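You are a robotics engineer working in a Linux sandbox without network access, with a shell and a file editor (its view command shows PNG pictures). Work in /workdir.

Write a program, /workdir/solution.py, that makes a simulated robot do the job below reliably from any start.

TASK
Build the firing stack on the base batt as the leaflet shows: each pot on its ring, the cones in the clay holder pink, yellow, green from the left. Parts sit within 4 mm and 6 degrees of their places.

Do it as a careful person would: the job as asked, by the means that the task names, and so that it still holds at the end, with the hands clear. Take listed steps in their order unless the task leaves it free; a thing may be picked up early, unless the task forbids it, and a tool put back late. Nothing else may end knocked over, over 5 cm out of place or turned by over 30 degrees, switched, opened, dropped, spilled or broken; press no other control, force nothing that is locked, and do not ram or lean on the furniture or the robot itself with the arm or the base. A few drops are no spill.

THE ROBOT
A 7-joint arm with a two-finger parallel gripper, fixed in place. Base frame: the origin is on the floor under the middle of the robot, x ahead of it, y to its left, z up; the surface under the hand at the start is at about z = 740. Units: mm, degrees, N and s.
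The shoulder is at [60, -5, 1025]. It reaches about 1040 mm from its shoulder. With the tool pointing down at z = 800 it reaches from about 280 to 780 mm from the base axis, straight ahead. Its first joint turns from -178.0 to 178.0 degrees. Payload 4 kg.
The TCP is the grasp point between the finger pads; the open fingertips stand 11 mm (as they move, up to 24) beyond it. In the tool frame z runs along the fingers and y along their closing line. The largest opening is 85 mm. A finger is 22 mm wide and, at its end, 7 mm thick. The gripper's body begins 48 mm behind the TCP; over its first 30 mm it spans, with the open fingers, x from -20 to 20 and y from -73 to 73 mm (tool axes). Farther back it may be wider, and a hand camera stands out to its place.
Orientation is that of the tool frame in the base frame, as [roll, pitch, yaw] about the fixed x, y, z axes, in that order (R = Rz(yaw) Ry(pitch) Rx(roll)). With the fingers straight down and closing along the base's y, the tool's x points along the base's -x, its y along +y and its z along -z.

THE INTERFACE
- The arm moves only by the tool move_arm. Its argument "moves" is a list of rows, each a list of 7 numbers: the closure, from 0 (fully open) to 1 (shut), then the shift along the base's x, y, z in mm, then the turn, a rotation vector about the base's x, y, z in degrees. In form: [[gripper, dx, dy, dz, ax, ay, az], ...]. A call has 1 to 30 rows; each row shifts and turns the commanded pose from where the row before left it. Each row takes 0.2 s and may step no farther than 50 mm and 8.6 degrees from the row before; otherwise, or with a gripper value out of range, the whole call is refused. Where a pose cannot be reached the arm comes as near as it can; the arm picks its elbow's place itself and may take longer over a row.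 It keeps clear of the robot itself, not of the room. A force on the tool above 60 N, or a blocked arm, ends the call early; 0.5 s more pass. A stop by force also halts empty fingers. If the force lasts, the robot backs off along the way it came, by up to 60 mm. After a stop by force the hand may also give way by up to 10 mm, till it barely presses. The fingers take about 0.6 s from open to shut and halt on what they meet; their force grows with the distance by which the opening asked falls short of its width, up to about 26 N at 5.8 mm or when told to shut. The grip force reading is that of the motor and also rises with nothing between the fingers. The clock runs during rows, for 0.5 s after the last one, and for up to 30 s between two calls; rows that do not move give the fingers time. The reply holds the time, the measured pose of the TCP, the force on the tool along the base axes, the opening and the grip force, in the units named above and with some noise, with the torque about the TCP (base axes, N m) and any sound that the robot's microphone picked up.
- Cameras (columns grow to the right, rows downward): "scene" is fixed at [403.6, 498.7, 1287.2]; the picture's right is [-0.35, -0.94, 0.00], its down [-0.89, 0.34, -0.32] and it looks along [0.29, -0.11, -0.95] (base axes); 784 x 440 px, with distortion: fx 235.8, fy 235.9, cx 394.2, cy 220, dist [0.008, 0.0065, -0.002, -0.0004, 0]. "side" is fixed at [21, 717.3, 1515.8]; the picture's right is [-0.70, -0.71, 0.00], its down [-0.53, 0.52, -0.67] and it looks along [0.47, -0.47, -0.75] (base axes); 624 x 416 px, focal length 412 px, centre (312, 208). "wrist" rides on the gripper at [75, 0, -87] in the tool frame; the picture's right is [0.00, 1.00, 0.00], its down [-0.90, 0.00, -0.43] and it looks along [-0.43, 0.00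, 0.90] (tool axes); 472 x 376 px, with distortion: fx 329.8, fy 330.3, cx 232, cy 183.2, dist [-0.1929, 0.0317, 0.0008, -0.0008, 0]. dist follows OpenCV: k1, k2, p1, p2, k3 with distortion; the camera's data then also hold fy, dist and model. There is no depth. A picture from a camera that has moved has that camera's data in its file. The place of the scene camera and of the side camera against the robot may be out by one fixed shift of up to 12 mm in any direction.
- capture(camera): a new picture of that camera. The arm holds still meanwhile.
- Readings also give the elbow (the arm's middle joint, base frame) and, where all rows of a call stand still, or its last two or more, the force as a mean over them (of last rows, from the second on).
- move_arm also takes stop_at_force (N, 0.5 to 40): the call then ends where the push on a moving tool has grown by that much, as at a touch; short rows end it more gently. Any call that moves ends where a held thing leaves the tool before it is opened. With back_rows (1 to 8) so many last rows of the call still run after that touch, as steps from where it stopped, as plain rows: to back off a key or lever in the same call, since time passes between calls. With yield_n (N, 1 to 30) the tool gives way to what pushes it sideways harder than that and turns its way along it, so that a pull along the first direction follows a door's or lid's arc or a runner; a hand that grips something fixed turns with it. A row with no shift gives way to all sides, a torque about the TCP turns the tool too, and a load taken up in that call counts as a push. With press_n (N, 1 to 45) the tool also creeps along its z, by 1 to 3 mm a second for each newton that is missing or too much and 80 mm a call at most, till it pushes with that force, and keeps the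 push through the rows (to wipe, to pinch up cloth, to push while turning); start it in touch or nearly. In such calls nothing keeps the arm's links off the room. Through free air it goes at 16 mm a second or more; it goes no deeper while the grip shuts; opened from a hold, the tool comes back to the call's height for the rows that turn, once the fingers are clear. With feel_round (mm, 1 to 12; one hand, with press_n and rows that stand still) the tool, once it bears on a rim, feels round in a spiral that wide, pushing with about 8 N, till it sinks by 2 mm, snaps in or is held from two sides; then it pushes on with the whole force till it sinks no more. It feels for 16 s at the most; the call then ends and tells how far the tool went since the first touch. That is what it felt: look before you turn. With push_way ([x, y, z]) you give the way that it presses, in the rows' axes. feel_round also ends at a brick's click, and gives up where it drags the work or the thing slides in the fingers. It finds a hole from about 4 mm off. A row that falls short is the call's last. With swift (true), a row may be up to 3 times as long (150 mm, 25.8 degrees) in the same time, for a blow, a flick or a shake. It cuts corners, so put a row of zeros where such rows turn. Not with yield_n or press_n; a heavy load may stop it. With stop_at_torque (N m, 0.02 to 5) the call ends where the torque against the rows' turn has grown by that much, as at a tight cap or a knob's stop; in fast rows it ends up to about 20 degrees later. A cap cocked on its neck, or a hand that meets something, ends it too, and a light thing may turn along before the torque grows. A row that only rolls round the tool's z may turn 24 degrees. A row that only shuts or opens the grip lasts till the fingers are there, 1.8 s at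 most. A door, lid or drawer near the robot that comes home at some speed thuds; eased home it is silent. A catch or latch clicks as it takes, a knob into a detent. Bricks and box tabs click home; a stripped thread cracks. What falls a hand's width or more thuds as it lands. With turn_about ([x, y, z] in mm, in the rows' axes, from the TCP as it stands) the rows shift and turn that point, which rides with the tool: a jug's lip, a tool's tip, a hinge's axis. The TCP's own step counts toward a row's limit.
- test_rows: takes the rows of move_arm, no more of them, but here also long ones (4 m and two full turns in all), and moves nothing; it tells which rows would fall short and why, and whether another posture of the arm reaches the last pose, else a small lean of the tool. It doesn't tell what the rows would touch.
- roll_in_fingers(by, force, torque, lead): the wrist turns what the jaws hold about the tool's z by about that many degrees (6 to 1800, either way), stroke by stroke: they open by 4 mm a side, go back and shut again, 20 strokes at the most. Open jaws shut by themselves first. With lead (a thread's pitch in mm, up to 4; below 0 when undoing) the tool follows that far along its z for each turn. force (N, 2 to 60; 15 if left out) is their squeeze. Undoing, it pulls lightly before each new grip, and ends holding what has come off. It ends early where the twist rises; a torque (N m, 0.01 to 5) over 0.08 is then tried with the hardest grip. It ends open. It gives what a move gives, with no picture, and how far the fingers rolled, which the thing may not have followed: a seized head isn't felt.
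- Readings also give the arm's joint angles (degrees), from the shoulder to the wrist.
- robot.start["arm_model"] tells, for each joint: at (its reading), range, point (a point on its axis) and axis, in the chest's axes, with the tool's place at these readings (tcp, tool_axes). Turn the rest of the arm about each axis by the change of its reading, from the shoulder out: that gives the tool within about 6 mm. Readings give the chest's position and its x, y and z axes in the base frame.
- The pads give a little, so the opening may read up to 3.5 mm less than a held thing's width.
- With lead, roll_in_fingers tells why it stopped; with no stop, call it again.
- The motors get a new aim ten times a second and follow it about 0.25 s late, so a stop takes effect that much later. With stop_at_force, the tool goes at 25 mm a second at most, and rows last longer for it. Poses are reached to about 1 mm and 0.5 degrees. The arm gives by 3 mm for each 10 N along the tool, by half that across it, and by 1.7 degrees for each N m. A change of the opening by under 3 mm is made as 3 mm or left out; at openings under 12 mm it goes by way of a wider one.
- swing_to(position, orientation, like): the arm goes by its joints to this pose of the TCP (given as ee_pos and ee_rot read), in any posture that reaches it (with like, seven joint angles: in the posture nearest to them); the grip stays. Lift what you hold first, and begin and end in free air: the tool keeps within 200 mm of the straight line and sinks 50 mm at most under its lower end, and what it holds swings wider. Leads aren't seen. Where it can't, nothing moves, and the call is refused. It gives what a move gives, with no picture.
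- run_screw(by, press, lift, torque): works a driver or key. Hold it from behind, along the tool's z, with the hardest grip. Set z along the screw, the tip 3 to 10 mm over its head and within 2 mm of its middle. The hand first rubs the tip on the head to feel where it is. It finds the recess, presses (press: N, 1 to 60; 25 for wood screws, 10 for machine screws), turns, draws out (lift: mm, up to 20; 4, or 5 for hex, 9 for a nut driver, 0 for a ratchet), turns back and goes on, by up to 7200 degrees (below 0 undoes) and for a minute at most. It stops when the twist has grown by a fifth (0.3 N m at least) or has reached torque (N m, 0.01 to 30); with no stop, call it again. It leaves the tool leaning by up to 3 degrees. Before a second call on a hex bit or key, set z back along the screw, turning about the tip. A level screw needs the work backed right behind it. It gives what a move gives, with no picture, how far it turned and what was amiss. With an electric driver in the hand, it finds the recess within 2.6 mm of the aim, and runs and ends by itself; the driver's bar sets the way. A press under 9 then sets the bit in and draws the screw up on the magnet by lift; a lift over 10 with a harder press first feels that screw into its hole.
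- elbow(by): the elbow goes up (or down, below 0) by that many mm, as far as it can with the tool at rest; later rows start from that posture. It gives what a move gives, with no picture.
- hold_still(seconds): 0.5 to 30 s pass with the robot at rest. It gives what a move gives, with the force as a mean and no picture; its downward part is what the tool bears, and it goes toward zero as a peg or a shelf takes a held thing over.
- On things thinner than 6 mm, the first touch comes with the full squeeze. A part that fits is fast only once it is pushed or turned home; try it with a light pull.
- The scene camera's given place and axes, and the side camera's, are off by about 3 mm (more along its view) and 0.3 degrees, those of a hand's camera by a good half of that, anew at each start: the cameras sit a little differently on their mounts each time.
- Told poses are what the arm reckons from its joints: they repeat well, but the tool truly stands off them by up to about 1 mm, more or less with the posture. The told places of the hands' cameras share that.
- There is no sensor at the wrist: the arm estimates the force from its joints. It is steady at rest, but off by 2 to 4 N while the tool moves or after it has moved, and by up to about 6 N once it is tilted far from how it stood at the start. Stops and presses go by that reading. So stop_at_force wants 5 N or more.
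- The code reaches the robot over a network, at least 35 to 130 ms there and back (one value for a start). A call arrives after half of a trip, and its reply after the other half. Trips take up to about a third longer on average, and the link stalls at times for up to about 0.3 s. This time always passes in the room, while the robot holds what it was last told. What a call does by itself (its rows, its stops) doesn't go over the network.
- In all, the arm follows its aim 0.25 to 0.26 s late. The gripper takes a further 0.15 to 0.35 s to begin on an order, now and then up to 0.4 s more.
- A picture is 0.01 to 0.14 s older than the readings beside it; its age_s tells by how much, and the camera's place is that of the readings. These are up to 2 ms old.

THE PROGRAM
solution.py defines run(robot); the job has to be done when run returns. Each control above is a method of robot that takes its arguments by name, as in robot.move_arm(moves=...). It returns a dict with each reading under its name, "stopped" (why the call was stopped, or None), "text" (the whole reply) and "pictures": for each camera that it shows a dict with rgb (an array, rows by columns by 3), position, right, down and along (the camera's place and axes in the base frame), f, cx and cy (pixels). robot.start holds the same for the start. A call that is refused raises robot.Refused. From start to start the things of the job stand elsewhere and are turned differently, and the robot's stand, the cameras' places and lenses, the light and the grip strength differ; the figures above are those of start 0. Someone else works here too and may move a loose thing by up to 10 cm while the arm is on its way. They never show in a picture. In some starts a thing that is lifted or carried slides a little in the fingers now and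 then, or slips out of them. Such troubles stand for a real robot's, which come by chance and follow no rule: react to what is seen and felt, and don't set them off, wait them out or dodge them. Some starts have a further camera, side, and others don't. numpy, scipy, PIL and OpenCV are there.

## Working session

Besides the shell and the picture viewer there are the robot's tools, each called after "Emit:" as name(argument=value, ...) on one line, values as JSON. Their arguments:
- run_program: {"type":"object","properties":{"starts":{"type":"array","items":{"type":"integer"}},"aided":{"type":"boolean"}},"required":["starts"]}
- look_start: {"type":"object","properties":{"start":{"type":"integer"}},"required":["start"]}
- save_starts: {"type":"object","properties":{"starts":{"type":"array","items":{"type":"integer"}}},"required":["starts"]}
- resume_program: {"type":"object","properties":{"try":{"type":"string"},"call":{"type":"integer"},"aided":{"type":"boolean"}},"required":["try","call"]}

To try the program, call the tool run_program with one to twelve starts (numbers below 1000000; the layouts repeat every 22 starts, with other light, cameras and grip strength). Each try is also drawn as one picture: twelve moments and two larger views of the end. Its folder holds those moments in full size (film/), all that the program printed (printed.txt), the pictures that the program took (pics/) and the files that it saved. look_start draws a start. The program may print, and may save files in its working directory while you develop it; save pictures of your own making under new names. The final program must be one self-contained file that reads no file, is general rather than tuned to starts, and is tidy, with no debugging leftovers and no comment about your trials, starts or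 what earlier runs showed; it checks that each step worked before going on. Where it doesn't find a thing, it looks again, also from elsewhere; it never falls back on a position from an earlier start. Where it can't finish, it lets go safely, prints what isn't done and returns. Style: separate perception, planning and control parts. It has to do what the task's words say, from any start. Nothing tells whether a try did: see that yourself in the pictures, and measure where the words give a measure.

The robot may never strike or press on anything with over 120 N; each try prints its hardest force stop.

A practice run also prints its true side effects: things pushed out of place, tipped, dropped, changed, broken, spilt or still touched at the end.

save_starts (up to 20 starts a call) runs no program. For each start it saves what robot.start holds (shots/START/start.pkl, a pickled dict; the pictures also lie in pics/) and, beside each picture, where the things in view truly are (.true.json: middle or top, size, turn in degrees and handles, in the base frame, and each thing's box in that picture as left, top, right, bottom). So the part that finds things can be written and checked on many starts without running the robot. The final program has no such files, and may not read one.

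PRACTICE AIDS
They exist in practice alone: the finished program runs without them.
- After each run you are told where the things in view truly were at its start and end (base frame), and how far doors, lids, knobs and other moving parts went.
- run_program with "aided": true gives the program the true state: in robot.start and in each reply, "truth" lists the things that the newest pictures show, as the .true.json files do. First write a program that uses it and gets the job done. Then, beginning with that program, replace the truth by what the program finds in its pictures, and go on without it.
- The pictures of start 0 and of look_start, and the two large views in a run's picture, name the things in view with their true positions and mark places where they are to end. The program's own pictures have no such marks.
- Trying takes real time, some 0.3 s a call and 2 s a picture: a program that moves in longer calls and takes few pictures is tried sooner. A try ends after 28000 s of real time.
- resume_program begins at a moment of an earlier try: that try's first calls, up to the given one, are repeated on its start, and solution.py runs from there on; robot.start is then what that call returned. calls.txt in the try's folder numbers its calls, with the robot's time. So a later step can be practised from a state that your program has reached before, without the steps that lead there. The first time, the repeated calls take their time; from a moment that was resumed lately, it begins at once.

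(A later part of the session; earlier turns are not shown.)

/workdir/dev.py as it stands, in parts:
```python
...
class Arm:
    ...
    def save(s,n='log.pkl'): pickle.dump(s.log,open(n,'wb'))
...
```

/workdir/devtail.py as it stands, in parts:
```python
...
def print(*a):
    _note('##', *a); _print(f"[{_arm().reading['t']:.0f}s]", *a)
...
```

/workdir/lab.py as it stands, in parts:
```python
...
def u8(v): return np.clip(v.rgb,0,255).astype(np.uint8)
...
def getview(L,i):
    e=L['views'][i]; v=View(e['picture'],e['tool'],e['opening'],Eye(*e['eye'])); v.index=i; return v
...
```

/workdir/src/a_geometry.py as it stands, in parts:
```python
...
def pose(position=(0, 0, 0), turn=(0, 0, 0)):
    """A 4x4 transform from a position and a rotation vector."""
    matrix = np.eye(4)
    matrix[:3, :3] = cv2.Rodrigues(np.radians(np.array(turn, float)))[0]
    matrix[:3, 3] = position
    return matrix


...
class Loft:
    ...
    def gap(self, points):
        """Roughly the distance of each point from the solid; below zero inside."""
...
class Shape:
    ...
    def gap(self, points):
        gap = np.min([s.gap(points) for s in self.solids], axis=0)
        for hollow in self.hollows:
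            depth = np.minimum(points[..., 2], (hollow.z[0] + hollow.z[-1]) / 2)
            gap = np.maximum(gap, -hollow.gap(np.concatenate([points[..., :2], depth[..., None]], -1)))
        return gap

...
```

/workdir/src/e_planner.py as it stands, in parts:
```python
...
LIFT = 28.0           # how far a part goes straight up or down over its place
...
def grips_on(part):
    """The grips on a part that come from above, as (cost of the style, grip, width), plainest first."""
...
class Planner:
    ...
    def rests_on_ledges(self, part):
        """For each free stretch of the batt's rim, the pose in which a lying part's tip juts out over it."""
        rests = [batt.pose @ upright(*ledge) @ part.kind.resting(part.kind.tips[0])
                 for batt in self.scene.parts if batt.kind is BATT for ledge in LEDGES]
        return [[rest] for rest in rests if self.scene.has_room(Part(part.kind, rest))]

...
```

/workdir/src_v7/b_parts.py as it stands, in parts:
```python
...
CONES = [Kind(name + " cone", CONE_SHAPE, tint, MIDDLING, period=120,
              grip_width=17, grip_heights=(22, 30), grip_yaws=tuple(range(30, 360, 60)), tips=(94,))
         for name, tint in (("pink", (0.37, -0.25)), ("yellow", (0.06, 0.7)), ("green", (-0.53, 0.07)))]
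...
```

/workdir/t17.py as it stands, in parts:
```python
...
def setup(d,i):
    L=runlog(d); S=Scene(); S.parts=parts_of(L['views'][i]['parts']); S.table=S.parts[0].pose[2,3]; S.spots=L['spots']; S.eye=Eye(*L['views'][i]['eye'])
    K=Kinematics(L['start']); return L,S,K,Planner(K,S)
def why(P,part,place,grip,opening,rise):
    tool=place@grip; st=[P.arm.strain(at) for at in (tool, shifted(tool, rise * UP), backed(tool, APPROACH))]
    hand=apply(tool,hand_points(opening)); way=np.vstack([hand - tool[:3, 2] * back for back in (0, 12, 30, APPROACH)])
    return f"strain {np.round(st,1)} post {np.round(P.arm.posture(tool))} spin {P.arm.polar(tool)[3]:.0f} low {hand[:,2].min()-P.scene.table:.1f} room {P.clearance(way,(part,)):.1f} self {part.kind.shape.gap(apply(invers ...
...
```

Emit:
run_program(starts=[121001,121003,121006,121010,121013,121015,121017,121019,132000,132005,132009,132016], aided=true)

```text
start 121001: the program ran to its end; ended at 532 s after 353 calls; force stops 0; side effects: none; picture: runs/041_start121001/film.png
truly, at the start (base frame, mm): base batt middle [229.0, -507.0, 752.0], turned 170.0 degrees; tall kiln prop middle [442.0, -457.0, 787.0], turned 65.0 degrees; tall kiln prop middle [229.0, -354.0, 787.0], turned 24.0 degrees; tall kiln prop middle [279.0, -368.0, 787.0], turned 81.0 degrees; short kiln prop middle [406.0, -353.0, 773.0], turned -2.0 degrees; short kiln prop middle [-49.0, -387.0, 773.0], turned 56.0 degrees; short kiln prop middle [174.0, -360.0, 773.0], turned -17.0 degrees; slotted shelf middle [505.0, -615.0, 762.0], turned 180.0 degrees; slotted shelf middle [-5.0, -639.0, 762.0], turned 175.0 degrees; cone holder middle [177.0, -648.0, 747.0], turned 178.0 degrees; firing cone middle [283.0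, -668.0, 769.0], turned 172.0 degrees; firing cone middle [379.0, -421.0, 769.0], turned -81.0 degrees; firing cone middle [323.0, -673.0, 769.0], turned 172.0 degrees; salt jar middle [472.0, -384.0, 761.0], turned 140.0 degrees; salt jar lid middle [598.0, -443.0, 753.0], turned 141.0 degrees; bud vase middle [-52.0, -490.0, 773.0], turned -161.0 degrees
truly, at the end (base frame, mm): base batt middle [229.0, -507.0, 752.0], turned 170.0 degrees; tall kiln prop middle [157.0, -437.0, 803.0], turned 40.0 degrees; tall kiln prop middle [320.0, -465.0, 803.0], turned 29.0 degrees; tall kiln prop middle [219.0, -564.0, 803.0], turned 72.0 degrees; short kiln prop middle [156.0, -438.0, 875.0], turned -27.0 degrees; short kiln prop middle [320.0, -466.0, 875.0], turned 107.0 degrees; short kiln prop middle [219.0, -565.0, 875.0], turned -12.0 degrees; slotted shelf middle [229.0, -508.0, 896.0], turned 170.0 degrees; slotted shelf middle [228.0, -507.0, 838.0], turned 170.0 degrees; cone holder middle [237.0, -459.0, 763.0], turned 170.0 degrees; firing cone middle [267.0, -464.0, 790.0], turned 170.0 degrees; firing cone middle [240.0, -456.0, 790.0], turned -70.0 degrees; firing cone middle [211.0, -450.0, 790.0], turned -71.0 degrees; salt jar middle [290.0, -543.0, 777.0], turned 115.0 degrees; salt jar lid middle [289.0, -542.0, 804.0], turned 119.0 degrees; bud vase middle [159.0, -519.0, 789.0], turned -141.0 degrees
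[532s] The stack is built.

start 121003: the program ran to its end; ended at 562 s after 367 calls; force stops 0; side effects: none; picture: runs/041_start121003/film.png
truly, at the start (base frame, mm): base batt middle [468.0, -159.0, 752.0], turned -130.0 degrees; tall kiln prop middle [386.0, -30.0, 787.0], turned -138.0 degrees; tall kiln prop middle [667.0, 42.0, 787.0], turned 10.0 degrees; tall kiln prop middle [855.0, -4.0, 787.0], turned 115.0 degrees; short kiln prop middle [533.0, -394.0, 773.0], turned -4.0 degrees; short kiln prop middle [342.0, -281.0, 773.0], turned 108.0 degrees; short kiln prop middle [206.0, -363.0, 773.0], turned -57.0 degrees; slotted shelf middle [721.0, -77.0, 762.0], turned -135.0 degrees; slotted shelf middle [360.0, -455.0, 762.0], turned -117.0 degrees; cone holder middle [500.0, -325.0, 747.0], turned -131.0 degrees; firing cone middle [624.0, -329.0, 769.0], turned 2.0 degrees; firing cone middle [627.0, -209.0, 769.0], turned -137.0 degrees; firing cone middle [667.0, -263.0, 769.0], turned -72.0 degrees; salt jar middle [654.0, 145.0, 761.0], turned 119.0 degrees; salt jar lid middle [543.0, 93.0, 753.0], turned 150.0 degrees; bud vase middle [71.0, -448.0, 773.0], turned 112.0 degrees
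truly, at the end (base frame, mm): base batt middle [469.0, -159.0, 752.0], turned -130.0 degrees; tall kiln prop middle [514.0, -196.0, 803.0], turned -162.0 degrees; tall kiln prop middle [372.0, -185.0, 803.0], turned -30.0 degrees; tall kiln prop middle [478.0, -59.0, 803.0], turned 164.0 degrees; short kiln prop middle [479.0, -59.0, 875.0], turned 31.0 degrees; short kiln prop middle [372.0, -186.0, 875.0], turned 128.0 degrees; short kiln prop middle [513.0, -196.0, 875.0], turned -7.0 degrees; slotted shelf middle [469.0, -159.0, 896.0], turned -130.0 degrees; slotted shelf middle [469.0, -159.0, 838.0], turned -130.0 degrees; cone holder middle [431.0, -128.0, 763.0], turned -130.0 degrees; firing cone middle [449.0, -100.0, 790.0], turned -10.0 degrees; firing cone middle [431.0, -127.0, 790.0], turned -130.0 degrees; firing cone middle [410.0, -146.0, 790.0], turned -10.0 degrees; salt jar middle [530.0, -124.0, 777.0], turned 95.0 degrees; salt jar lid middle [530.0, -124.0, 804.0], turned 126.0 degrees; bud vase middle [444.0, -225.0, 789.0], turned 177.0 degrees
[562s] The stack is built.

start 121006: the program ran to its end; ended at 514 s after 355 calls; force stops 0; side effects: none; picture: runs/041_start121006/film.png
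truly, at the start (base frame, mm): base batt middle [520.0, -209.0, 752.0], turned -141.0 degrees; tall kiln prop middle [487.0, -55.0, 787.0], turned 41.0 degrees; tall kiln prop middle [676.0, 35.0, 787.0], turned -109.0 degrees; tall kiln prop middle [681.0, 114.0, 787.0], turned -78.0 degrees; short kiln prop middle [378.0, -178.0, 773.0], turned -180.0 degrees; short kiln prop middle [347.0, -260.0, 773.0], turned 60.0 degrees; short kiln prop middle [207.0, -304.0, 773.0], turned 158.0 degrees; slotted shelf middle [787.0, -72.0, 762.0], turned -148.0 degrees; slotted shelf middle [323.0, -471.0, 762.0], turned -137.0 degrees; cone holder middle [502.0, -414.0, 747.0], turned -131.0 degrees; firing cone middle [585.0, -383.0, 769.0], turned -71.0 degrees; firing cone middle [724.0, -318.0, 769.0], turned 50.0 degrees; firing cone middle [639.0, -400.0, 769.0], turned -170.0 degrees; salt jar middle [616.0, 63.0, 761.0], turned -135.0 degrees; salt jar lid middle [597.0, -53.0, 753.0], turned -135.0 degrees; bud vase middle [397.0, -314.0, 773.0], turned -135.0 degrees
truly, at the end (base frame, mm): base batt middle [520.0, -209.0, 752.0], turned -141.0 degrees; tall kiln prop middle [419.0, -217.0, 803.0], turned 20.0 degrees; tall kiln prop middle [550.0, -113.0, 803.0], turned -130.0 degrees; tall kiln prop middle [556.0, -255.0, 803.0], turned -116.0 degrees; short kiln prop middle [549.0, -113.0, 875.0], turned -157.0 degrees; short kiln prop middle [420.0, -217.0, 875.0], turned 69.0 degrees; short kiln prop middle [557.0, -255.0, 875.0], turned -164.0 degrees; slotted shelf middle [521.0, -210.0, 896.0], turned -141.0 degrees; slotted shelf middle [520.0, -210.0, 838.0], turned -142.0 degrees; cone holder middle [490.0, -171.0, 763.0], turned -141.0 degrees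; firing cone middle [512.0, -148.0, 790.0], turned -21.0 degrees; firing cone middle [485.0, -170.0, 790.0], turned 99.0 degrees; firing cone middle [467.0, -190.0, 790.0], turned -141.0 degrees; salt jar middle [587.0, -188.0, 777.0], turned -156.0 degrees; salt jar lid middle [587.0, -187.0, 804.0], turned -156.0 degrees; bud vase middle [483.0, -269.0, 789.0], turned -126.0 degrees
[514s] The stack is built.

start 121010: the program ran to its end; ended at 532 s after 359 calls; force stops 0; side effects: none; picture: runs/041_start121010/film.png
truly, at the start (base frame, mm): base batt middle [262.0, -435.0, 752.0], turned -180.0 degrees; tall kiln prop middle [639.0, -322.0, 787.0], turned 39.0 degrees; tall kiln prop middle [651.0, -386.0, 787.0], turned 103.0 degrees; tall kiln prop middle [295.0, -324.0, 787.0], turned -84.0 degrees; short kiln prop middle [224.0, -307.0, 773.0], turned -176.0 degrees; short kiln prop middle [-67.0, -401.0, 773.0], turned 64.0 degrees; short kiln prop middle [175.0, -309.0, 773.0], turned -26.0 degrees; slotted shelf middle [584.0, -573.0, 762.0], turned -178.0 degrees; slotted shelf middle [13.0, -576.0, 762.0], turned 178.0 degrees; cone holder middle [205.0, -644.0, 747.0], turned -145.0 degrees; firing cone middle [238.0, -567.0, 769.0], turned -49.0 degrees; firing cone middle [296.0, -652.0, 769.0], turned 143.0 degrees; firing cone middle [431.0, -676.0, 769.0], turned 71.0 degrees; salt jar middle [448.0, -440.0, 761.0], turned -19.0 degrees; salt jar lid middle [578.0, -441.0, 753.0], turned -25.0 degrees; bud vase middle [-158.0, -412.0, 773.0], turned 129.0 degrees
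truly, at the end (base frame, mm): base batt middle [262.0, -435.0, 752.0], turned -180.0 degrees; tall kiln prop middle [262.0, -493.0, 803.0], turned -6.0 degrees; tall kiln prop middle [345.0, -378.0, 803.0], turned 89.0 degrees; tall kiln prop middle [179.0, -378.0, 803.0], turned -99.0 degrees; short kiln prop middle [179.0, -378.0, 875.0], turned 169.0 degrees; short kiln prop middle [346.0, -378.0, 875.0], turned 124.0 degrees; short kiln prop middle [262.0, -494.0, 875.0], turned -26.0 degrees; slotted shelf middle [263.0, -435.0, 896.0], turned 180.0 degrees; slotted shelf middle [262.0, -435.0, 838.0], turned 180.0 degrees; cone holder middle [262.0, -387.0, 763.0], turned -180.0 degrees; firing cone middle [295.0, -383.0, 790.0], turned -60.0 degrees; firing cone middle [263.0, -387.0, 790.0], turned -179.0 degrees; firing cone middle [232.0, -387.0, 790.0], turned -179.0 degrees; salt jar middle [328.0, -460.0, 777.0], turned -34.0 degrees; salt jar lid middle [328.0, -460.0, 804.0], turned -40.0 degrees; bud vase middle [196.0, -460.0, 789.0], turned 175.0 degrees
[532s] The stack is built.

start 121013: the program ran to its end; ended at 538 s after 355 calls; force stops 0; side effects: none; picture: runs/041_start121013/film.png
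truly, at the start (base frame, mm): base batt middle [475.0, -193.0, 752.0], turned -133.0 degrees; tall kiln prop middle [523.0, -48.0, 787.0], turned -120.0 degrees; tall kiln prop middle [310.0, -84.0, 787.0], turned 119.0 degrees; tall kiln prop middle [580.0, 144.0, 787.0], turned -15.0 degrees; short kiln prop middle [176.0, -256.0, 773.0], turned -173.0 degrees; short kiln prop middle [140.0, -422.0, 773.0], turned 84.0 degrees; short kiln prop middle [227.0, -547.0, 773.0], turned -138.0 degrees; slotted shelf middle [719.0, -47.0, 762.0], turned -133.0 degrees; slotted shelf middle [359.0, -443.0, 762.0], turned -128.0 degrees; cone holder middle [563.0, -364.0, 747.0], turned -138.0 degrees; firing cone middle [549.0, -288.0, 769.0], turned -129.0 degrees; firing cone middle [652.0, -209.0, 769.0], turned -136.0 degrees; firing cone middle [658.0, -332.0, 769.0], turned 47.0 degrees; salt jar middle [759.0, 122.0, 761.0], turned -129.0 degrees; salt jar lid middle [435.0, 2.0, 753.0], turned -99.0 degrees; bud vase middle [177.0, -358.0, 773.0], turned -85.0 degrees
truly, at the end (base frame, mm): base batt middle [475.0, -193.0, 752.0], turned -133.0 degrees; tall kiln prop middle [378.0, -214.0, 803.0], turned -148.0 degrees; tall kiln prop middle [491.0, -94.0, 803.0], turned 105.0 degrees; tall kiln prop middle [518.0, -233.0, 803.0], turned -58.0 degrees; short kiln prop middle [518.0, -233.0, 875.0], turned -141.0 degrees; short kiln prop middle [378.0, -215.0, 875.0], turned 131.0 degrees; short kiln prop middle [492.0, -94.0, 875.0], turned -76.0 degrees; slotted shelf middle [476.0, -192.0, 896.0], turned -133.0 degrees; slotted shelf middle [476.0, -193.0, 838.0], turned -133.0 degrees; cone holder middle [440.0, -159.0, 763.0], turned -134.0 degrees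; firing cone middle [461.0, -137.0, 790.0], turned -134.0 degrees; firing cone middle [440.0, -159.0, 790.0], turned -134.0 degrees; firing cone middle [415.0, -180.0, 790.0], turned 106.0 degrees; salt jar middle [539.0, -162.0, 777.0], turned -154.0 degrees; salt jar lid middle [539.0, -162.0, 804.0], turned -127.0 degrees; bud vase middle [447.0, -257.0, 789.0], turned -54.0 degrees
[538s] The stack is built.

start 121015: the program ran to its end; ended at 533 s after 360 calls; force stops 0; side effects: none; picture: runs/041_start121015/film.png
truly, at the start (base frame, mm): base batt middle [561.0, -95.0, 752.0], turned -137.0 degrees; tall kiln prop middle [674.0, -251.0, 787.0], turned 72.0 degrees; tall kiln prop middle [426.0, 16.0, 787.0], turned -128.0 degrees; tall kiln prop middle [793.0, 340.0, 787.0], turned -84.0 degrees; short kiln prop middle [359.0, -434.0, 773.0], turned 30.0 degrees; short kiln prop middle [469.0, -12.0, 773.0], turned -125.0 degrees; short kiln prop middle [433.0, -157.0, 773.0], turned -38.0 degrees; slotted shelf middle [801.0, 55.0, 762.0], turned -135.0 degrees; slotted shelf middle [467.0, -332.0, 762.0], turned -135.0 degrees; cone holder middle [601.0, -222.0, 747.0], turned -134.0 degrees; firing cone middle [663.0, -304.0, 769.0], turned -73.0 degrees; firing cone middle [732.0, -186.0, 769.0], turned 12.0 degrees; firing cone middle [813.0, -84.0, 769.0], turned -27.0 degrees; salt jar middle [879.0, 188.0, 761.0], turned 118.0 degrees; salt jar lid middle [708.0, 186.0, 753.0], turned 111.0 degrees; bud vase middle [268.0, -360.0, 773.0], turned -20.0 degrees
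truly, at the end (base frame, mm): base batt middle [561.0, -95.0, 752.0], turned -137.0 degrees; tall kiln prop middle [462.0, -110.0, 803.0], turned 84.0 degrees; tall kiln prop middle [601.0, -137.0, 803.0], turned -146.0 degrees; tall kiln prop middle [584.0, 3.0, 803.0], turned -74.0 degrees; short kiln prop middle [463.0, -110.0, 875.0], turned 71.0 degrees; short kiln prop middle [601.0, -137.0, 875.0], turned -157.0 degrees; short kiln prop middle [584.0, 4.0, 875.0], turned -10.0 degrees; slotted shelf middle [563.0, -96.0, 896.0], turned -137.0 degrees; slotted shelf middle [562.0, -95.0, 838.0], turned -137.0 degrees; cone holder middle [528.0, -59.0, 763.0], turned -137.0 degrees; firing cone middle [523.0, -57.0, 790.0], turned 103.0 degrees; firing cone middle [502.0, -78.0, 790.0], turned 103.0 degrees; salt jar middle [625.0, -67.0, 777.0], turned 58.0 degrees; salt jar lid middle [626.0, -67.0, 804.0], turned 94.0 degrees; bud vase middle [529.0, -157.0, 789.0], turned 22.0 degrees; drip dish middle [627.0, -67.0, 847.0], turned -24.0 degrees
[533s] The stack is built.

start 121017: the program ran to its end; ended at 568 s after 375 calls; force stops 0; side effects: none; picture: runs/041_start121017/film.png
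truly, at the start (base frame, mm): base batt middle [394.0, 329.0, 752.0], turned -35.0 degrees; tall kiln prop middle [477.0, 540.0, 787.0], turned 174.0 degrees; tall kiln prop middle [265.0, 421.0, 787.0], turned 130.0 degrees; tall kiln prop middle [133.0, 422.0, 787.0], turned 117.0 degrees; short kiln prop middle [525.0, -20.0, 773.0], turned -88.0 degrees; short kiln prop middle [513.0, 499.0, 773.0], turned -165.0 degrees; short kiln prop middle [700.0, -3.0, 773.0], turned -136.0 degrees; slotted shelf middle [324.0, 597.0, 762.0], turned -46.0 degrees; slotted shelf middle [670.0, 185.0, 762.0], turned -62.0 degrees; cone holder middle [598.0, 351.0, 747.0], turned 32.0 degrees; firing cone middle [483.0, 433.0, 769.0], turned -45.0 degrees; firing cone middle [426.0, 490.0, 769.0], turned -45.0 degrees; firing cone middle [455.0, 461.0, 769.0], turned -45.0 degrees; salt jar middle [145.0, 587.0, 761.0], turned 127.0 degrees; salt jar lid middle [280.0, 245.0, 753.0], turned -123.0 degrees; bud vase middle [420.0, 56.0, 773.0], turned -101.0 degrees
truly, at the end (base frame, mm): base batt middle [394.0, 329.0, 752.0], turned -35.0 degrees; tall kiln prop middle [427.0, 376.0, 803.0], turned 170.0 degrees; tall kiln prop middle [293.0, 329.0, 803.0], turned 125.0 degrees; tall kiln prop middle [429.0, 235.0, 803.0], turned 68.0 degrees; short kiln prop middle [430.0, 235.0, 875.0], turned -48.0 degrees; short kiln prop middle [293.0, 329.0, 875.0], turned -155.0 degrees; short kiln prop middle [427.0, 377.0, 875.0], turned -95.0 degrees; slotted shelf middle [395.0, 329.0, 838.0], turned -35.0 degrees; slotted shelf middle [394.0, 328.0, 896.0], turned -35.0 degrees; cone holder middle [367.0, 289.0, 763.0], turned -35.0 degrees; firing cone middle [342.0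, 306.0, 790.0], turned -34.0 degrees; firing cone middle [367.0, 284.0, 790.0], turned -155.0 degrees; firing cone middle [392.0, 272.0, 790.0], turned -36.0 degrees; salt jar middle [354.0, 387.0, 777.0], turned 92.0 degrees; salt jar lid middle [354.0, 387.0, 804.0], turned -113.0 degrees; bud vase middle [461.0, 311.0, 789.0], turned -76.0 degrees
[174s] Setback: the jar has moved.
[568s] The stack is built.

start 121019: the program ran to its end; ended at 584 s after 367 calls; force stops 0; side effects: none; picture: runs/041_start121019/film.png
truly, at the start (base frame, mm): base batt middle [405.0, 330.0, 752.0], turned -44.0 degrees; tall kiln prop middle [302.0, 215.0, 787.0], turned -15.0 degrees; tall kiln prop middle [258.0, 272.0, 787.0], turned -53.0 degrees; tall kiln prop middle [286.0, 403.0, 787.0], turned 136.0 degrees; short kiln prop middle [525.0, -21.0, 773.0], turned -108.0 degrees; short kiln prop middle [778.0, 28.0, 773.0], turned 95.0 degrees; short kiln prop middle [382.0, 193.0, 773.0], turned -77.0 degrees; slotted shelf middle [252.0, 563.0, 762.0], turned -39.0 degrees; slotted shelf middle [679.0, 214.0, 762.0], turned -57.0 degrees; cone holder middle [561.0, 359.0, 747.0], turned -69.0 degrees; firing cone middle [489.0, 497.0, 769.0], turned -147.0 degrees; firing cone middle [339.0, 453.0, 769.0], turned -166.0 degrees; firing cone middle [353.0, 628.0, 769.0], turned -39.0 degrees; salt jar middle [-2.0, 554.0, 761.0], turned 62.0 degrees; salt jar lid middle [126.0, 417.0, 753.0], turned -90.0 degrees; bud vase middle [640.0, -60.0, 773.0], turned -88.0 degrees
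truly, at the end (base frame, mm): base batt middle [405.0, 330.0, 752.0], turned -44.0 degrees; tall kiln prop middle [446.0, 371.0, 803.0], turned -14.0 degrees; tall kiln prop middle [424.0, 232.0, 803.0], turned -82.0 degrees; tall kiln prop middle [306.0, 347.0, 803.0], turned 136.0 degrees; short kiln prop middle [306.0, 347.0, 875.0], turned -47.0 degrees; short kiln prop middle [424.0, 231.0, 875.0], turned 125.0 degrees; short kiln prop middle [446.0, 371.0, 875.0], turned -62.0 degrees; slotted shelf middle [405.0, 331.0, 896.0], turned -44.0 degrees; slotted shelf middle [405.0, 331.0, 838.0], turned -44.0 degrees; cone holder middle [371.0, 294.0, 763.0], turned -45.0 degrees; firing cone middle [349.0, 310.0, 790.0], turned -164.0 degrees; firing cone middle [370.0, 289.0, 790.0], turned -165.0 degrees; firing cone middle [392.0, 273.0, 790.0], turned -45.0 degrees; salt jar middle [375.0, 393.0, 777.0], turned 18.0 degrees; salt jar lid middle [375.0, 394.0, 804.0], turned -119.0 degrees; bud vase middle [469.0, 301.0, 789.0], turned -39.0 degrees
[584s] The stack is built.

start 132000: the program ran to its end; ended at 532 s after 364 calls; force stops 0; side effects: none; picture: runs/041_start132000/film.png
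truly, at the start (base frame, mm): base batt middle [454.0, 137.0, 752.0], turned -179.0 degrees; tall kiln prop middle [385.0, 250.0, 787.0], turned 96.0 degrees; tall kiln prop middle [399.0, 419.0, 787.0], turned 133.0 degrees; tall kiln prop middle [331.0, 327.0, 787.0], turned 175.0 degrees; short kiln prop middle [683.0, 128.0, 773.0], turned -43.0 degrees; short kiln prop middle [369.0, -25.0, 773.0], turned -177.0 degrees; short kiln prop middle [297.0, -84.0, 773.0], turned -41.0 degrees; slotted shelf middle [534.0, 516.0, 762.0], turned -86.0 degrees; slotted shelf middle [565.0, -55.0, 762.0], turned -90.0 degrees; cone holder middle [598.0, 121.0, 747.0], turned -87.0 degrees; firing cone middle [654.0, 77.0, 769.0], turned -97.0 degrees; firing cone middle [565.0, 361.0, 769.0], turned -67.0 degrees; firing cone middle [706.0, 244.0, 769.0], turned 117.0 degrees; salt jar middle [451.0, 286.0, 761.0], turned -160.0 degrees; salt jar lid middle [326.0, 456.0, 753.0], turned -148.0 degrees; bud vase middle [406.0, -101.0, 773.0], turned 12.0 degrees
truly, at the end (base frame, mm): base batt middle [455.0, 137.0, 752.0], turned -179.0 degrees; tall kiln prop middle [536.0, 194.0, 803.0], turned 82.0 degrees; tall kiln prop middle [371.0, 193.0, 803.0], turned 118.0 degrees; tall kiln prop middle [456.0, 79.0, 803.0], turned 131.0 degrees; short kiln prop middle [537.0, 194.0, 875.0], turned -27.0 degrees; short kiln prop middle [371.0, 192.0, 875.0], turned -146.0 degrees; short kiln prop middle [455.0, 79.0, 875.0], turned -40.0 degrees; slotted shelf middle [455.0, 137.0, 896.0], turned -179.0 degrees; slotted shelf middle [455.0, 137.0, 838.0], turned -179.0 degrees; cone holder middle [454.0, 186.0, 763.0], turned -179.0 degrees; firing cone middle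 [486.0, 191.0, 790.0], turned -59.0 degrees; firing cone middle [458.0, 191.0, 790.0], turned -58.0 degrees; firing cone middle [424.0, 186.0, 790.0], turned -179.0 degrees; salt jar middle [521.0, 113.0, 777.0], turned 170.0 degrees; salt jar lid middle [521.0, 114.0, 804.0], turned 167.0 degrees; bud vase middle [388.0, 112.0, 789.0], turned 43.0 degrees
[532s] The stack is built.

start 132005: the program ran to its end; ended at 563 s after 366 calls; force stops 0; side effects: none; picture: runs/041_start132005/film.png
truly, at the start (base frame, mm): base batt middle [286.0, -527.0, 752.0], turned -178.0 degrees; tall kiln prop middle [370.0, -748.0, 787.0], turned 138.0 degrees; tall kiln prop middle [270.0, -409.0, 787.0], turned 151.0 degrees; tall kiln prop middle [601.0, -463.0, 787.0], turned -137.0 degrees; short kiln prop middle [198.0, -408.0, 773.0], turned -93.0 degrees; short kiln prop middle [-14.0, -346.0, 773.0], turned -167.0 degrees; short kiln prop middle [38.0, -408.0, 773.0], turned -107.0 degrees; slotted shelf middle [603.0, -614.0, 762.0], turned -158.0 degrees; slotted shelf middle [41.0, -622.0, 762.0], turned 179.0 degrees; cone holder middle [210.0, -696.0, 747.0], turned -148.0 degrees; firing cone middle [315.0, -648.0, 769.0], turned -180.0 degrees; firing cone middle [446.0, -720.0, 769.0], turned -112.0 degrees; firing cone middle [355.0, -648.0, 769.0], turned -180.0 degrees; salt jar middle [732.0, -378.0, 761.0], turned -94.0 degrees; salt jar lid middle [675.0, -452.0, 753.0], turned -174.0 degrees; bud vase middle [132.0, -424.0, 773.0], turned -26.0 degrees
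truly, at the end (base frame, mm): base batt middle [286.0, -527.0, 752.0], turned -178.0 degrees; tall kiln prop middle [367.0, -468.0, 803.0], turned 171.0 degrees; tall kiln prop middle [289.0, -586.0, 803.0], turned 139.0 degrees; tall kiln prop middle [202.0, -474.0, 803.0], turned -164.0 degrees; short kiln prop middle [367.0, -468.0, 875.0], turned -74.0 degrees; short kiln prop middle [289.0, -586.0, 875.0], turned -135.0 degrees; short kiln prop middle [202.0, -475.0, 875.0], turned -90.0 degrees; slotted shelf middle [286.0, -529.0, 896.0], turned -178.0 degrees; slotted shelf middle [287.0, -528.0, 838.0], turned -178.0 degrees; cone holder middle [284.0, -478.0, 763.0], turned -178.0 degrees; firing cone middle [314.0, -478.0, 790.0], turned -178.0 degrees; firing cone middle [284.0, -479.0, 790.0], turned -178.0 degrees; firing cone middle [257.0, -475.0, 790.0], turned -57.0 degrees; salt jar middle [354.0, -549.0, 777.0], turned -125.0 degrees; salt jar lid middle [354.0, -549.0, 804.0], turned 158.0 degrees; bud vase middle [221.0, -554.0, 789.0], turned -23.0 degrees
[563s] The stack is built.

start 132009: the program ran to its end; ended at 523 s after 246 calls; force stops 0; side effects: none; picture: runs/041_start132009/film.png
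truly, at the start (base frame, mm): base batt middle [262.0, -516.0, 752.0], turned -172.0 degrees; tall kiln prop middle [149.0, -390.0, 787.0], turned 153.0 degrees; tall kiln prop middle [547.0, -412.0, 787.0], turned -63.0 degrees; tall kiln prop middle [509.0, -354.0, 787.0], turned -71.0 degrees; short kiln prop middle [32.0, -389.0, 773.0], turned 149.0 degrees; short kiln prop middle [99.0, -442.0, 773.0], turned -62.0 degrees; short kiln prop middle [44.0, -484.0, 773.0], turned -178.0 degrees; slotted shelf middle [526.0, -587.0, 762.0], turned 159.0 degrees; slotted shelf middle [-5.0, -615.0, 762.0], turned 180.0 degrees; cone holder middle [137.0, -715.0, 747.0], turned 21.0 degrees; firing cone middle [262.0, -735.0, 769.0], turned -142.0 degrees; firing cone middle [453.0, -732.0, 769.0], turned 63.0 degrees; firing cone middle [286.0, -668.0, 769.0], turned -167.0 degrees; salt jar middle [617.0, -410.0, 761.0], turned -100.0 degrees; salt jar lid middle [214.0, -376.0, 753.0], turned -14.0 degrees; bud vase middle [-172.0, -421.0, 773.0], turned -86.0 degrees
truly, at the end (base frame, mm): base batt middle [262.0, -516.0, 752.0], turned -172.0 degrees; tall kiln prop middle [149.0, -390.0, 787.0], turned 153.0 degrees; tall kiln prop middle [547.0, -412.0, 787.0], turned -63.0 degrees; tall kiln prop middle [509.0, -354.0, 787.0], turned -71.0 degrees; short kiln prop middle [32.0, -389.0, 773.0], turned 149.0 degrees; short kiln prop middle [99.0, -442.0, 773.0], turned -62.0 degrees; short kiln prop middle [44.0, -484.0, 773.0], turned -178.0 degrees; slotted shelf middle [526.0, -587.0, 762.0], turned 159.0 degrees; slotted shelf middle [-5.0, -615.0, 762.0], turned 180.0 degrees; cone holder middle [255.0, -467.0, 763.0], turned -173.0 degrees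; firing cone middle [285.0, -463.0, 790.0], turned -172.0 degrees; firing cone middle [478.0, -703.0, 743.0], turned -7.0 degrees; firing cone middle [286.0, -668.0, 769.0], turned -167.0 degrees; salt jar middle [617.0, -410.0, 761.0], turned -100.0 degrees; salt jar lid middle [214.0, -376.0, 753.0], turned -14.0 degrees; bud vase middle [-172.0, -421.0, 773.0], turned -86.0 degrees
[133s] Setback: the yellow cone slipped out of the fingers.
[289s] Setback: no grasp suits the yellow cone.
[360s] Setback: no grasp suits the yellow cone.
[392s] Setback: no grasp suits the yellow cone.
[424s] Setback: no grasp suits the yellow cone.
[457s] Setback: no grasp suits the yellow cone.
[490s] Setback: no grasp suits the yellow cone.
[523s] Not done: yellow cone, green cone, jar, vase, lid, left tall prop, right tall prop, back tall prop, lower shelf, dish, cup, bowl, left short prop, right short prop, back short prop, top shelf.

start 132016: the program ran to its end; ended at 608 s after 381 calls; force stops 0; side effects: none; picture: runs/041_start132016/film.png
truly, at the start (base frame, mm): base batt middle [585.0, -143.0, 752.0], turned -138.0 degrees; tall kiln prop middle [735.0, 88.0, 787.0], turned -57.0 degrees; tall kiln prop middle [518.0, 5.0, 787.0], turned 78.0 degrees; tall kiln prop middle [636.0, 102.0, 787.0], turned 33.0 degrees; short kiln prop middle [208.0, -411.0, 773.0], turned 85.0 degrees; short kiln prop middle [624.0, -293.0, 773.0], turned -62.0 degrees; short kiln prop middle [209.0, -301.0, 773.0], turned 61.0 degrees; slotted shelf middle [840.0, -55.0, 762.0], turned -131.0 degrees; slotted shelf middle [455.0, -395.0, 762.0], turned -141.0 degrees; cone holder middle [601.0, -404.0, 747.0], turned -153.0 degrees; firing cone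 middle [749.0, -315.0, 769.0], turned 33.0 degrees; firing cone middle [724.0, -345.0, 769.0], turned -132.0 degrees; firing cone middle [688.0, -301.0, 769.0], turned 104.0 degrees; salt jar middle [730.0, 197.0, 761.0], turned -15.0 degrees; salt jar lid middle [902.0, 172.0, 753.0], turned 115.0 degrees; bud vase middle [249.0, -353.0, 773.0], turned 132.0 degrees
truly, at the end (base frame, mm): base batt middle [585.0, -143.0, 752.0], turned -138.0 degrees; tall kiln prop middle [485.0, -157.0, 803.0], turned -74.0 degrees; tall kiln prop middle [624.0, -186.0, 803.0], turned 60.0 degrees; tall kiln prop middle [607.0, -46.0, 803.0], turned 15.0 degrees; short kiln prop middle [608.0, -46.0, 875.0], turned 157.0 degrees; short kiln prop middle [486.0, -157.0, 875.0], turned -49.0 degrees; short kiln prop middle [624.0, -187.0, 875.0], turned 103.0 degrees; slotted shelf middle [585.0, -144.0, 896.0], turned -138.0 degrees; slotted shelf middle [585.0, -144.0, 838.0], turned -138.0 degrees; cone holder middle [553.0, -107.0, 763.0], turned -138.0 degrees; firing cone middle [571.0, -85.0, 790.0], turned 103.0 degrees; firing cone middle [551.0, -102.0, 790.0], turned -17.0 degrees; firing cone middle [530.0, -127.0, 790.0], turned -137.0 degrees; salt jar middle [650.0, -117.0, 777.0], turned -47.0 degrees; salt jar lid middle [650.0, -117.0, 804.0], turned 118.0 degrees; bud vase middle [553.0, -206.0, 789.0], turned 175.0 degrees
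[248s] Setback: the lid has moved.
[608s] The stack is built.
```

```bash
cd /workdir; python3 ev.py 041 | cut -c1-130; awk '$1>118 && $1<400' runs/041_start132009/notes.txt | cut -c1-190 | head -90; cat t17.py
```

```text
041_start121001 15 shortprop1[0.9 1.7 0. ] firincone1[0.4 1.5 0. ] saltlid0[ 1.  -0.2  0. ] yaw 1.0 tilt 0.0
041_start121003 15 budvase0[ 0.4 -0.9  0. ] tallprop1[-0.7 -0.6  0. ] tallprop0[ 0.6 -0.4  0. ] yaw 0.0 tilt 0.0
041_start121006 15 saltjar0[0.9 1.6 0. ] firincone2[-0.8  1.4  0. ] tallprop0[-0.7  1.3  0. ] yaw 1.0 tilt 0.0
041_start121010 15 firincone1[-1.   1.6  0. ] firincone0[-0.6  1.7  0. ] firincone2[0.  1.6 0. ] yaw 1.0 tilt 0.0
041_start121013 15 shortprop0[-1.   1.9  0. ] firincone0[-1.5  1.1  0. ] tallprop1[-1.5  0.4  0. ] yaw 1.0 tilt 0.0
041_start121015 15 slottshel1[-0.8  2.1  0. ] firincone0[-1.2  1.5  0. ] shortprop1[-1.1  1.1  0. ] yaw 1.0 tilt 0.0
041_start121017 15 firincone2[1.  1.7 0. ] firincone1[1.3 1.3 0. ] conehold0[0.8 0.9 0. ] yaw 1.0 tilt 0.0
041_start121019 15 tallprop1[-1.3 -0.3  0. ] firincone0[1.2 0.4 0. ] shortprop1[-0.6 -1.   0. ] yaw 1.0 tilt 0.0
041_start132000 15 tallprop0[1.  1.4 0. ] firincone1[-1.6 -0.2  0. ] shortprop0[0.  1.4 0. ] yaw 1.0 tilt 0.0
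041_start132005 15 shortprop1[-0.9  2.1  0. ] slottshel1[0.1 2.  0. ] firincone0[0.3 1.6 0. ] yaw 1.0 tilt 0.0
041_start132009 10 budvase0[ 350.4 -178.7  -16. ] firincone0[-157.2  270.2  -47. ] saltjar0[-300.1  -79.8  -16. ] yaw 45.0 tilt 94
041_start132016 15 tallprop0[ 1.7 -0.4  0. ] firincone0[-0.8  1.2  0. ] budvase0[-0.3  1.2  0. ] yaw 1.0 tilt 0.0
 121.8 v30    track approach yellow cone ok s0.74 d (-1.3 2.1 -0.0) (-0.0 0.0 2.7)
 125.8 v31    track take yellow cone ok s0.71 d (0.1 0.6 -0.0) (0.0 0.0 -0.6)
 127.2 v32    track take yellow cone ok s0.80 d (-0.3 -0.3 0.0) (0.0 -0.2 -0.4)
 128.9 v32  take yellow cone w 15.8 cost 3.6 lean 32 polar (-61 827 817 155) q (-47 68 28 45 -12 42 -27) 
 130.3 v32    move STOP stopped in row 5: the held thing left the tool;  left (-205.1 258.1 -48.3) F (-0.6 -2.4 1.0) w 0.0 
 132.9 v32  ## Setback: the yellow cone slipped out of the fingers.
 132.9 v32  verify yellow cone s0.00  
 142.5 v35  search yellow cone [('(463 -711 746)', 94), ('(484 -682 746)', 94), ('(490 -675 746)', 94)] [9s cpu]
 157.6 v37  examine yellow cone s0.70 (481.3 -688.9 744.5) tilt 94 
 157.6 v37  verify yellow cone s0.70 (462.3 -710.7 746.5) tilt 94 yaw 139 
 157.6 v37  find_again True yellow cone (462.3 -710.7 746.5) tilt 94 [9s cpu]
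 165.9 v39    stack ok s0.78 d (0.2 -0.2 -0.2) (0.0 0.0 0.0)
 165.9 v39    track inspect pink cone ok s0.76 d (-0.2 -0.1 0.4) (-0.1 -0.0 1.8)
 165.9 v39    INSP True pink cone (-0.0 -0.6 0.5)(0.4 0.2 3.0)
 165.9 v39    track inspect cone holder ok s0.86 d (-0.1 0.2 -0.2) (0.5 0.5 0.2)
 165.9 v39    INSP True holder (0.3 -0.5 0.4)(-0.6 0.1 -0.1)
 165.9 v39  inspect open 16 
 165.9 v39  stopover yellow cone None 
 165.9 v39  stopover yellow cone None 
 170.3 v40    track approach yellow cone ok s0.76 d (-0.2 0.5 0.0) (0.0 -0.0 -0.0)
 176.0 v40    move STOP stopped in row 12: the force on the tool changed left (-0.4 -1.3 -4.8) F (0.0 -0.3 1.6) w 0.0 
 181.6 v40  drag yellow cone (450.7 -743.8 746.5) F (-0.1 -0.9 0.4) 
 181.6 v40  verify yellow cone s0.00  
 191.5 v43  search yellow cone [('(470 -726 746)', 94), ('(481 -657 746)', 94), ('(477 -687 746)', 94)] [10s cpu]
 207.4 v45  examine yellow cone s0.78 (477.9 -697.6 744.9) tilt 94 
 207.4 v45  verify yellow cone s0.78 (470.1 -725.5 746.9) tilt 94 yaw 164 
 207.4 v45  find_again True yellow cone (470.1 -725.5 746.9) tilt 94 [10s cpu]
 207.4 v45  stopover yellow cone None 
 207.4 v45  stopover yellow cone None 
 211.5 v46    track approach yellow cone ok s0.88 d (-0.1 0.1 0.0) (0.0 -0.0 -0.1)
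 217.4 v46    move STOP stopped in row 13: the force on the tool changed left (1.1 0.7 -5.6) F (0.7 -1.7 2.0) w 0.0 
 223.0 v46  drag yellow cone (447.0 -751.8 746.9) F (0.5 -1.2 0.5) 
 223.0 v46  verify yellow cone s0.00  
 233.0 v49  search yellow cone [('(474 -728 746)', 94), ('(485 -657 746)', 94), ('(478 -694 746)', 94)] [9s cpu]
 248.9 v51  examine yellow cone s0.78 (479.0 -699.4 744.7) tilt 94 
 248.9 v51  verify yellow cone s0.78 (473.8 -727.8 746.7) tilt 94 yaw 170 
 248.9 v51  find_again True yellow cone (473.8 -727.8 746.7) tilt 94 [10s cpu]
 248.9 v51  stopover yellow cone None 
 248.9 v51  stopover yellow cone None 
 253.0 v52    track approach yellow cone ok s0.82 d (-0.2 0.0 0.0) (0.0 0.0 -0.2)
 258.6 v52    move STOP stopped in row 12: the force on the tool changed left (0.6 -1.0 -6.0) F (-1.8 -2.8 1.8) w 0.0 
 264.2 v52  drag yellow cone (446.9 -750.3 746.7) F (0.6 -1.2 -0.5) 
 264.2 v52  verify yellow cone s0.00  
 274.2 v55  search yellow cone [('(477 -730 746)', 94), ('(477 -691 746)', 94), ('(478 -704 740)', 0)] [9s cpu]
 289.3 v57  examine yellow cone s0.78 (479.3 -701.0 744.8) tilt 94 
 289.3 v57  verify yellow cone s0.78 (476.2 -729.7 746.8) tilt 94 yaw 174 
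 289.3 v57  find_again True yellow cone (476.2 -729.7 746.8) tilt 94 [9s cpu]
 289.3 v57  stopover yellow cone None 
 289.3 v57  stopover yellow cone None 
 289.3 v57  make_room yellow cone 
 289.3 v57  ## Setback: no grasp suits the yellow cone.
 289.3 v57  verify yellow cone s0.00  
 298.5 v60  search yellow cone [('(476 -730 746)', 94), ('(480 -702 740)', 0), ('(480 -692 746)', 94)] [7s cpu]
 311.8 v62  examine yellow cone s0.68 (479.5 -700.7 746.4) tilt 94 
 311.8 v62  verify yellow cone s0.68 (476.4 -729.5 748.3) tilt 94 yaw 174 
 311.8 v62  find_again True yellow cone (476.4 -729.5 748.3) tilt 94 [8s cpu]
 319.6 v64    stack ok s0.81 d (-0.1 0.1 -0.6) (-0.0 -0.0 -0.1)
 319.6 v64    track inspect pink cone ok s0.79 d (-0.1 -0.0 0.6) (-0.0 0.2 -0.1)
 319.6 v64    INSP True pink cone (-0.0 -0.2 0.6)(0.6 0.3 0.5)
 319.6 v64    track inspect cone holder ok s0.89 d (-0.1 -0.0 -0.2) (-0.4 0.3 0.1)
 319.6 v64    INSP True holder (0.5 -0.3 0.5)(0.3 0.1 -0.0)
 319.6 v64  inspect open 16 
 319.6 v64  stopover yellow cone None 
 319.6 v64  stopover yellow cone None 
 324.3 v65    track approach yellow cone ok s0.83 d (-0.1 -0.5 -0.0) (0.0 0.0 -0.1)
 335.7 v65  drag yellow cone (447.6 -749.4 748.3) F (0.2 -1.7 1.5) 
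 335.7 v65  verify yellow cone s0.00  
 345.6 v68  search yellow cone [('(480 -731 746)', 94), ('(519 -659 746)', 94), ('(477 -695 746)', 94)] [8s cpu]
 359.6 v70  examine yellow cone s0.74 (479.9 -702.0 745.0) tilt 94 
 359.6 v70  verify yellow cone s0.74 (479.9 -730.9 747.0) tilt 94 yaw 180 
 359.6 v70  find_again True yellow cone (479.9 -730.9 747.0) tilt 94 [8s cpu]
 359.6 v70  stopover yellow cone None 
 359.6 v70  stopover yellow cone None 
 359.6 v70  make_room yellow cone 
 359.6 v70  ## Setback: no grasp suits the yellow cone.
 359.6 v70  verify yellow cone s0.00  
 368.7 v73  search yellow cone [('(480 -731 746)', 94), ('(480 -707 740)', 0), ('(476 -688 746)', 94)] [9s cpu]
 383.9 v75  examine yellow cone s0.81 (479.7 -702.3 744.0) tilt 94 
 383.9 v75  verify yellow cone s0.81 (479.5 -731.2 746.0) tilt 94 yaw 180 
 383.9 v75  find_again True yellow cone (479.5 -731.2 746.0) tilt 94 [9s cpu]
 391.8 v77    stack ok s0.82 d (0.2 0.0 0.3) (0.0 0.0 0.0)
 391.8 v77    track inspect pink cone ok s0.78 d (-0.2 -0.1 0.3) (-0.0 0.1 0.9)
 391.8 v77    INSP True pink cone (-0.1 -0.3 0.5)(0.5 0.3 1.9)
 391.8 v77    track inspect cone holder ok s0.89 d (-0.1 0.0 -0.2) (-0.0 0.4 0.1)
 391.8 v77    INSP True holder (0.4 -0.4 0.4)(-0.1 0.1 -0.0)
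 391.8 v77  inspect open 16 
 391.8 v77  stopover yellow cone None 
 391.8 v77  stopover yellow cone None 
 391.8 v77  make_room yellow cone 
 391.8 v77  ## Setback: no grasp suits the yellow cone.
from lab import *
def setup(d,i):
    L=runlog(d); S=Scene(); S.parts=parts_of(L['views'][i]['parts']); S.table=S.parts[0].pose[2,3]; S.spots=L['spots']; S.eye=Eye(*L['views'][i]['eye'])
    K=Kinematics(L['start']); return L,S,K,Planner(K,S)
def why(P,part,place,grip,opening,rise):
    tool=place@grip; st=[P.arm.strain(at) for at in (tool, shifted(tool, rise * UP), backed(tool, APPROACH))]
    hand=apply(tool,hand_points(opening)); way=np.vstack([hand - tool[:3, 2] * back for back in (0, 12, 30, APPROACH)])
    return f"strain {np.round(st,1)} post {np.round(P.arm.posture(tool))} spin {P.arm.polar(tool)[3]:.0f} low {hand[:,2].min()-P.scene.table:.1f} room {P.clearance(way,(part,)):.1f} self {part.kind.shape.gap(apply(inverse(place), way)).min():.1f}"
if __name__=='__main__':
    L,S,K,P=setup('017_start23',20)
    h=Part(HOLDER,upright(179,-708,740,-169)); S.parts=[p for p in S.parts if p.kind is not HOLDER]+[h]
    print([(p.kind.name,p.pose[:2,3].round(),round(yaw_of(p.pose))) for p in S.parts if np.linalg.norm(p.middle-h.middle)<170])
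    for style,g in grips_on(h,S.table): print(round(style,1),why(P,h,h.pose,g,43,LIFT))
    ims=[u8(getview(L,i)) for i in (24,25)]
    cv2.imwrite('v/a.png',np.hstack(ims)[...,::-1])
```

View /workdir/runs/041_start132009/film.png

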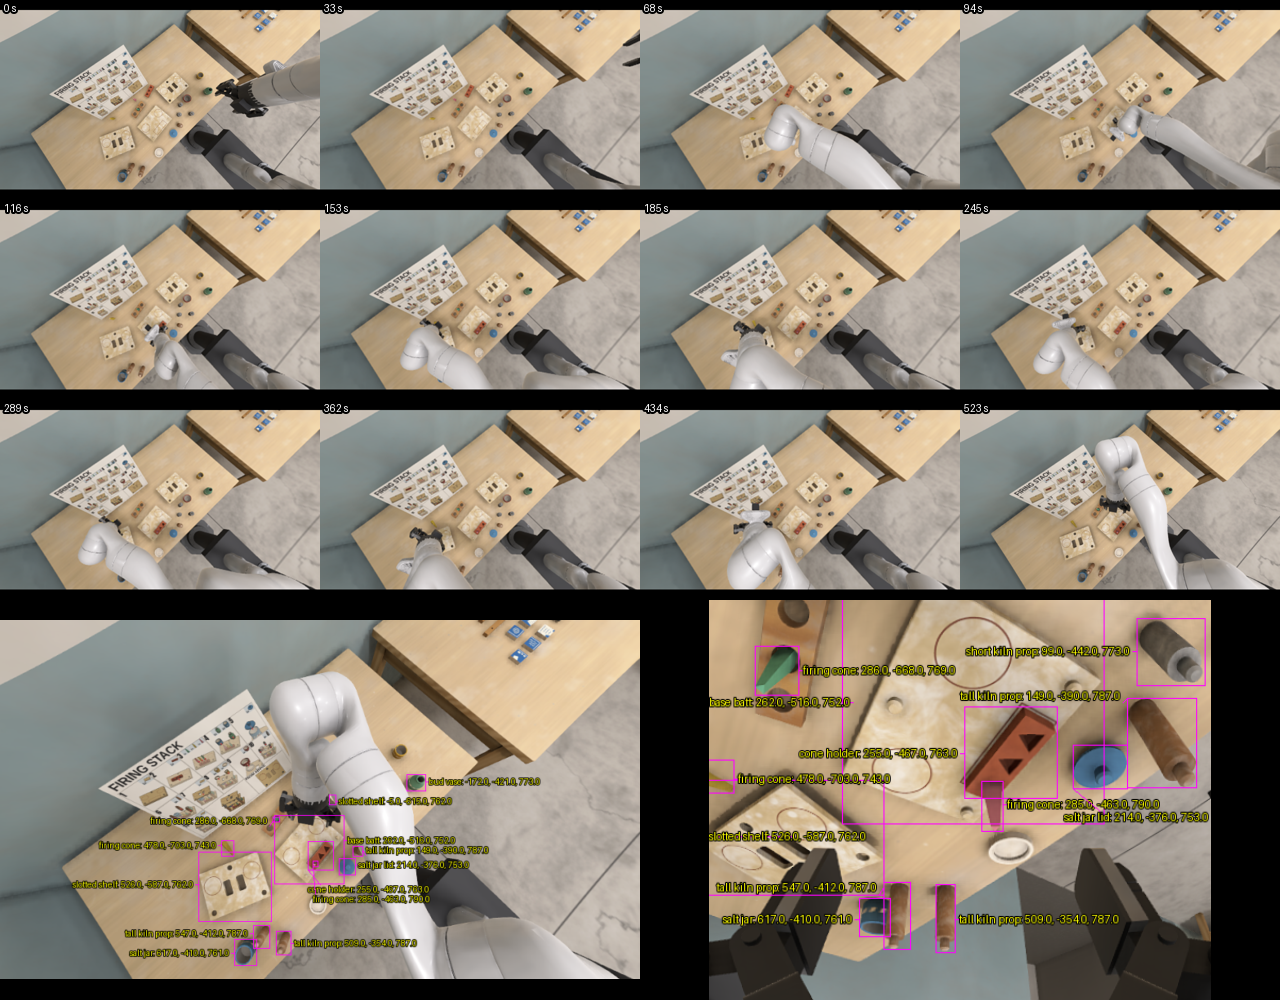

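```bash
cd /workdir; cat > t66.py <<'E'
from t17 import *
from PIL import Image
for i in (40,46,52,76):
    L,S,K,P=setup('041_start132009',i)
    c=[p for p in S.parts if p.kind is CONES[1]][0]
    print(i,c.pose[:3,3].round(),[(p.kind.name,round(p.gap(c.surface).min())) for p in S.parts if p is not c and p.gap(c.surface).min()<100], 'ledges',len(P.rests_on_ledges(c)))
    if i in(40,76):
      for style,g,w in grips_on(c):
        if w>20: print('  ',round(style,1),w,why(P,c,c.pose,g,w+11,LIFT))
ims=[u8(getview(L,i)) for i in (37,40,45,46,52,65)]
Image.fromarray(np.vstack([np.hstack(ims[:3]),np.hstack(ims[3:])])).save('v/a.png')
E
python3 t66.py
```

```text
40 [ 462. -711.  746.] [('shelf', 14), ('shelf stand', 42), ('cone rack', 95)] ledges 6
   3.0 58.0 strain [inf inf inf] post [802.  92.  16.] spin 197 low 4.4 room -3.7 self 5.5
   3.0 58.0 strain [inf inf inf] post [ 802.   92. -164.] spin 17 low 4.4 room -3.7 self 5.5
   3.6 58.0 strain [0.4 0.4 0. ] post [704.  53.  21.] spin 198 low 4.2 room -4.0 self 5.5
   3.6 58.0 strain [inf inf inf] post [900. 110.  15.] spin 197 low 4.2 room -3.7 self 5.5
   3.6 58.0 strain [inf inf inf] post [ 900.  110. -165.] spin 17 low 4.2 room -3.7 self 5.5
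   3.6 58.0 strain [inf inf inf] post [ 704.   53. -159.] spin 18 low 4.2 room -4.0 self 5.5
   5.6 58.0 strain [0.9 0.7 0.9] post [611.  14.  69.] spin 199 low 3.8 room -3.9 self 5.5
   5.6 58.0 strain [inf inf inf] post [999. 127.  16.] spin 196 low 3.8 room -4.0 self 5.5
   5.6 58.0 strain [inf inf inf] post [ 999.  127. -164.] spin 16 low 3.8 room -4.0 self 5.5
   5.6 58.0 strain [inf inf inf] post [ 611.   14. -111.] spin 19 low 3.8 room -3.9 self 5.5
46 [ 470. -726.  747.] [('shelf', 20), ('shelf stand', 39), ('cone rack', 97)] ledges 6
52 [ 474. -728.  747.] [('shelf', 21), ('shelf stand', 38), ('cone rack', 99)] ledges 6
76 [ 480. -731.  746.] [('shelf', 25), ('shelf stand', 37)] ledges 6
   3.0 58.0 strain [inf inf inf] post [800.  90.  58.] spin 239 low 4.5 room -2.7 self 5.5
   3.0 58.0 strain [inf inf inf] post [ 800.   90. -122.] spin 59 low 4.5 room -2.7 self 5.5
   3.6 58.0 strain [inf inf inf] post [751.  80.  66.] spin 239 low 4.3 room -2.2 self 5.5
   3.6 58.0 strain [inf inf inf] post [859. 101.  54.] spin 238 low 4.3 room -1.7 self 5.5
   3.6 58.0 strain [inf inf inf] post [ 859.  101. -126.] spin 58 low 4.3 room -1.7 self 5.5
   3.6 58.0 strain [inf inf inf] post [ 751.   80. -114.] spin 59 low 4.3 room -2.2 self 5.5
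   5.6 58.0 strain [0.8 0.8 0.3] post [717.  63.  90.] spin 240 low 3.8 room -0.5 self 5.5
   5.6 58.0 strain [inf inf inf] post [927. 112.  52.] spin 237 low 3.8 room -3.5 self 5.5
   5.6 58.0 strain [inf inf inf] post [ 927.  112. -128.] spin 57 low 3.8 room -3.5 self 5.5
   5.6 58.0 strain [0.9 0.9 0.3] post [717.  63. -90.] spin 60 low 3.8 room -0.5 self 5.5
```

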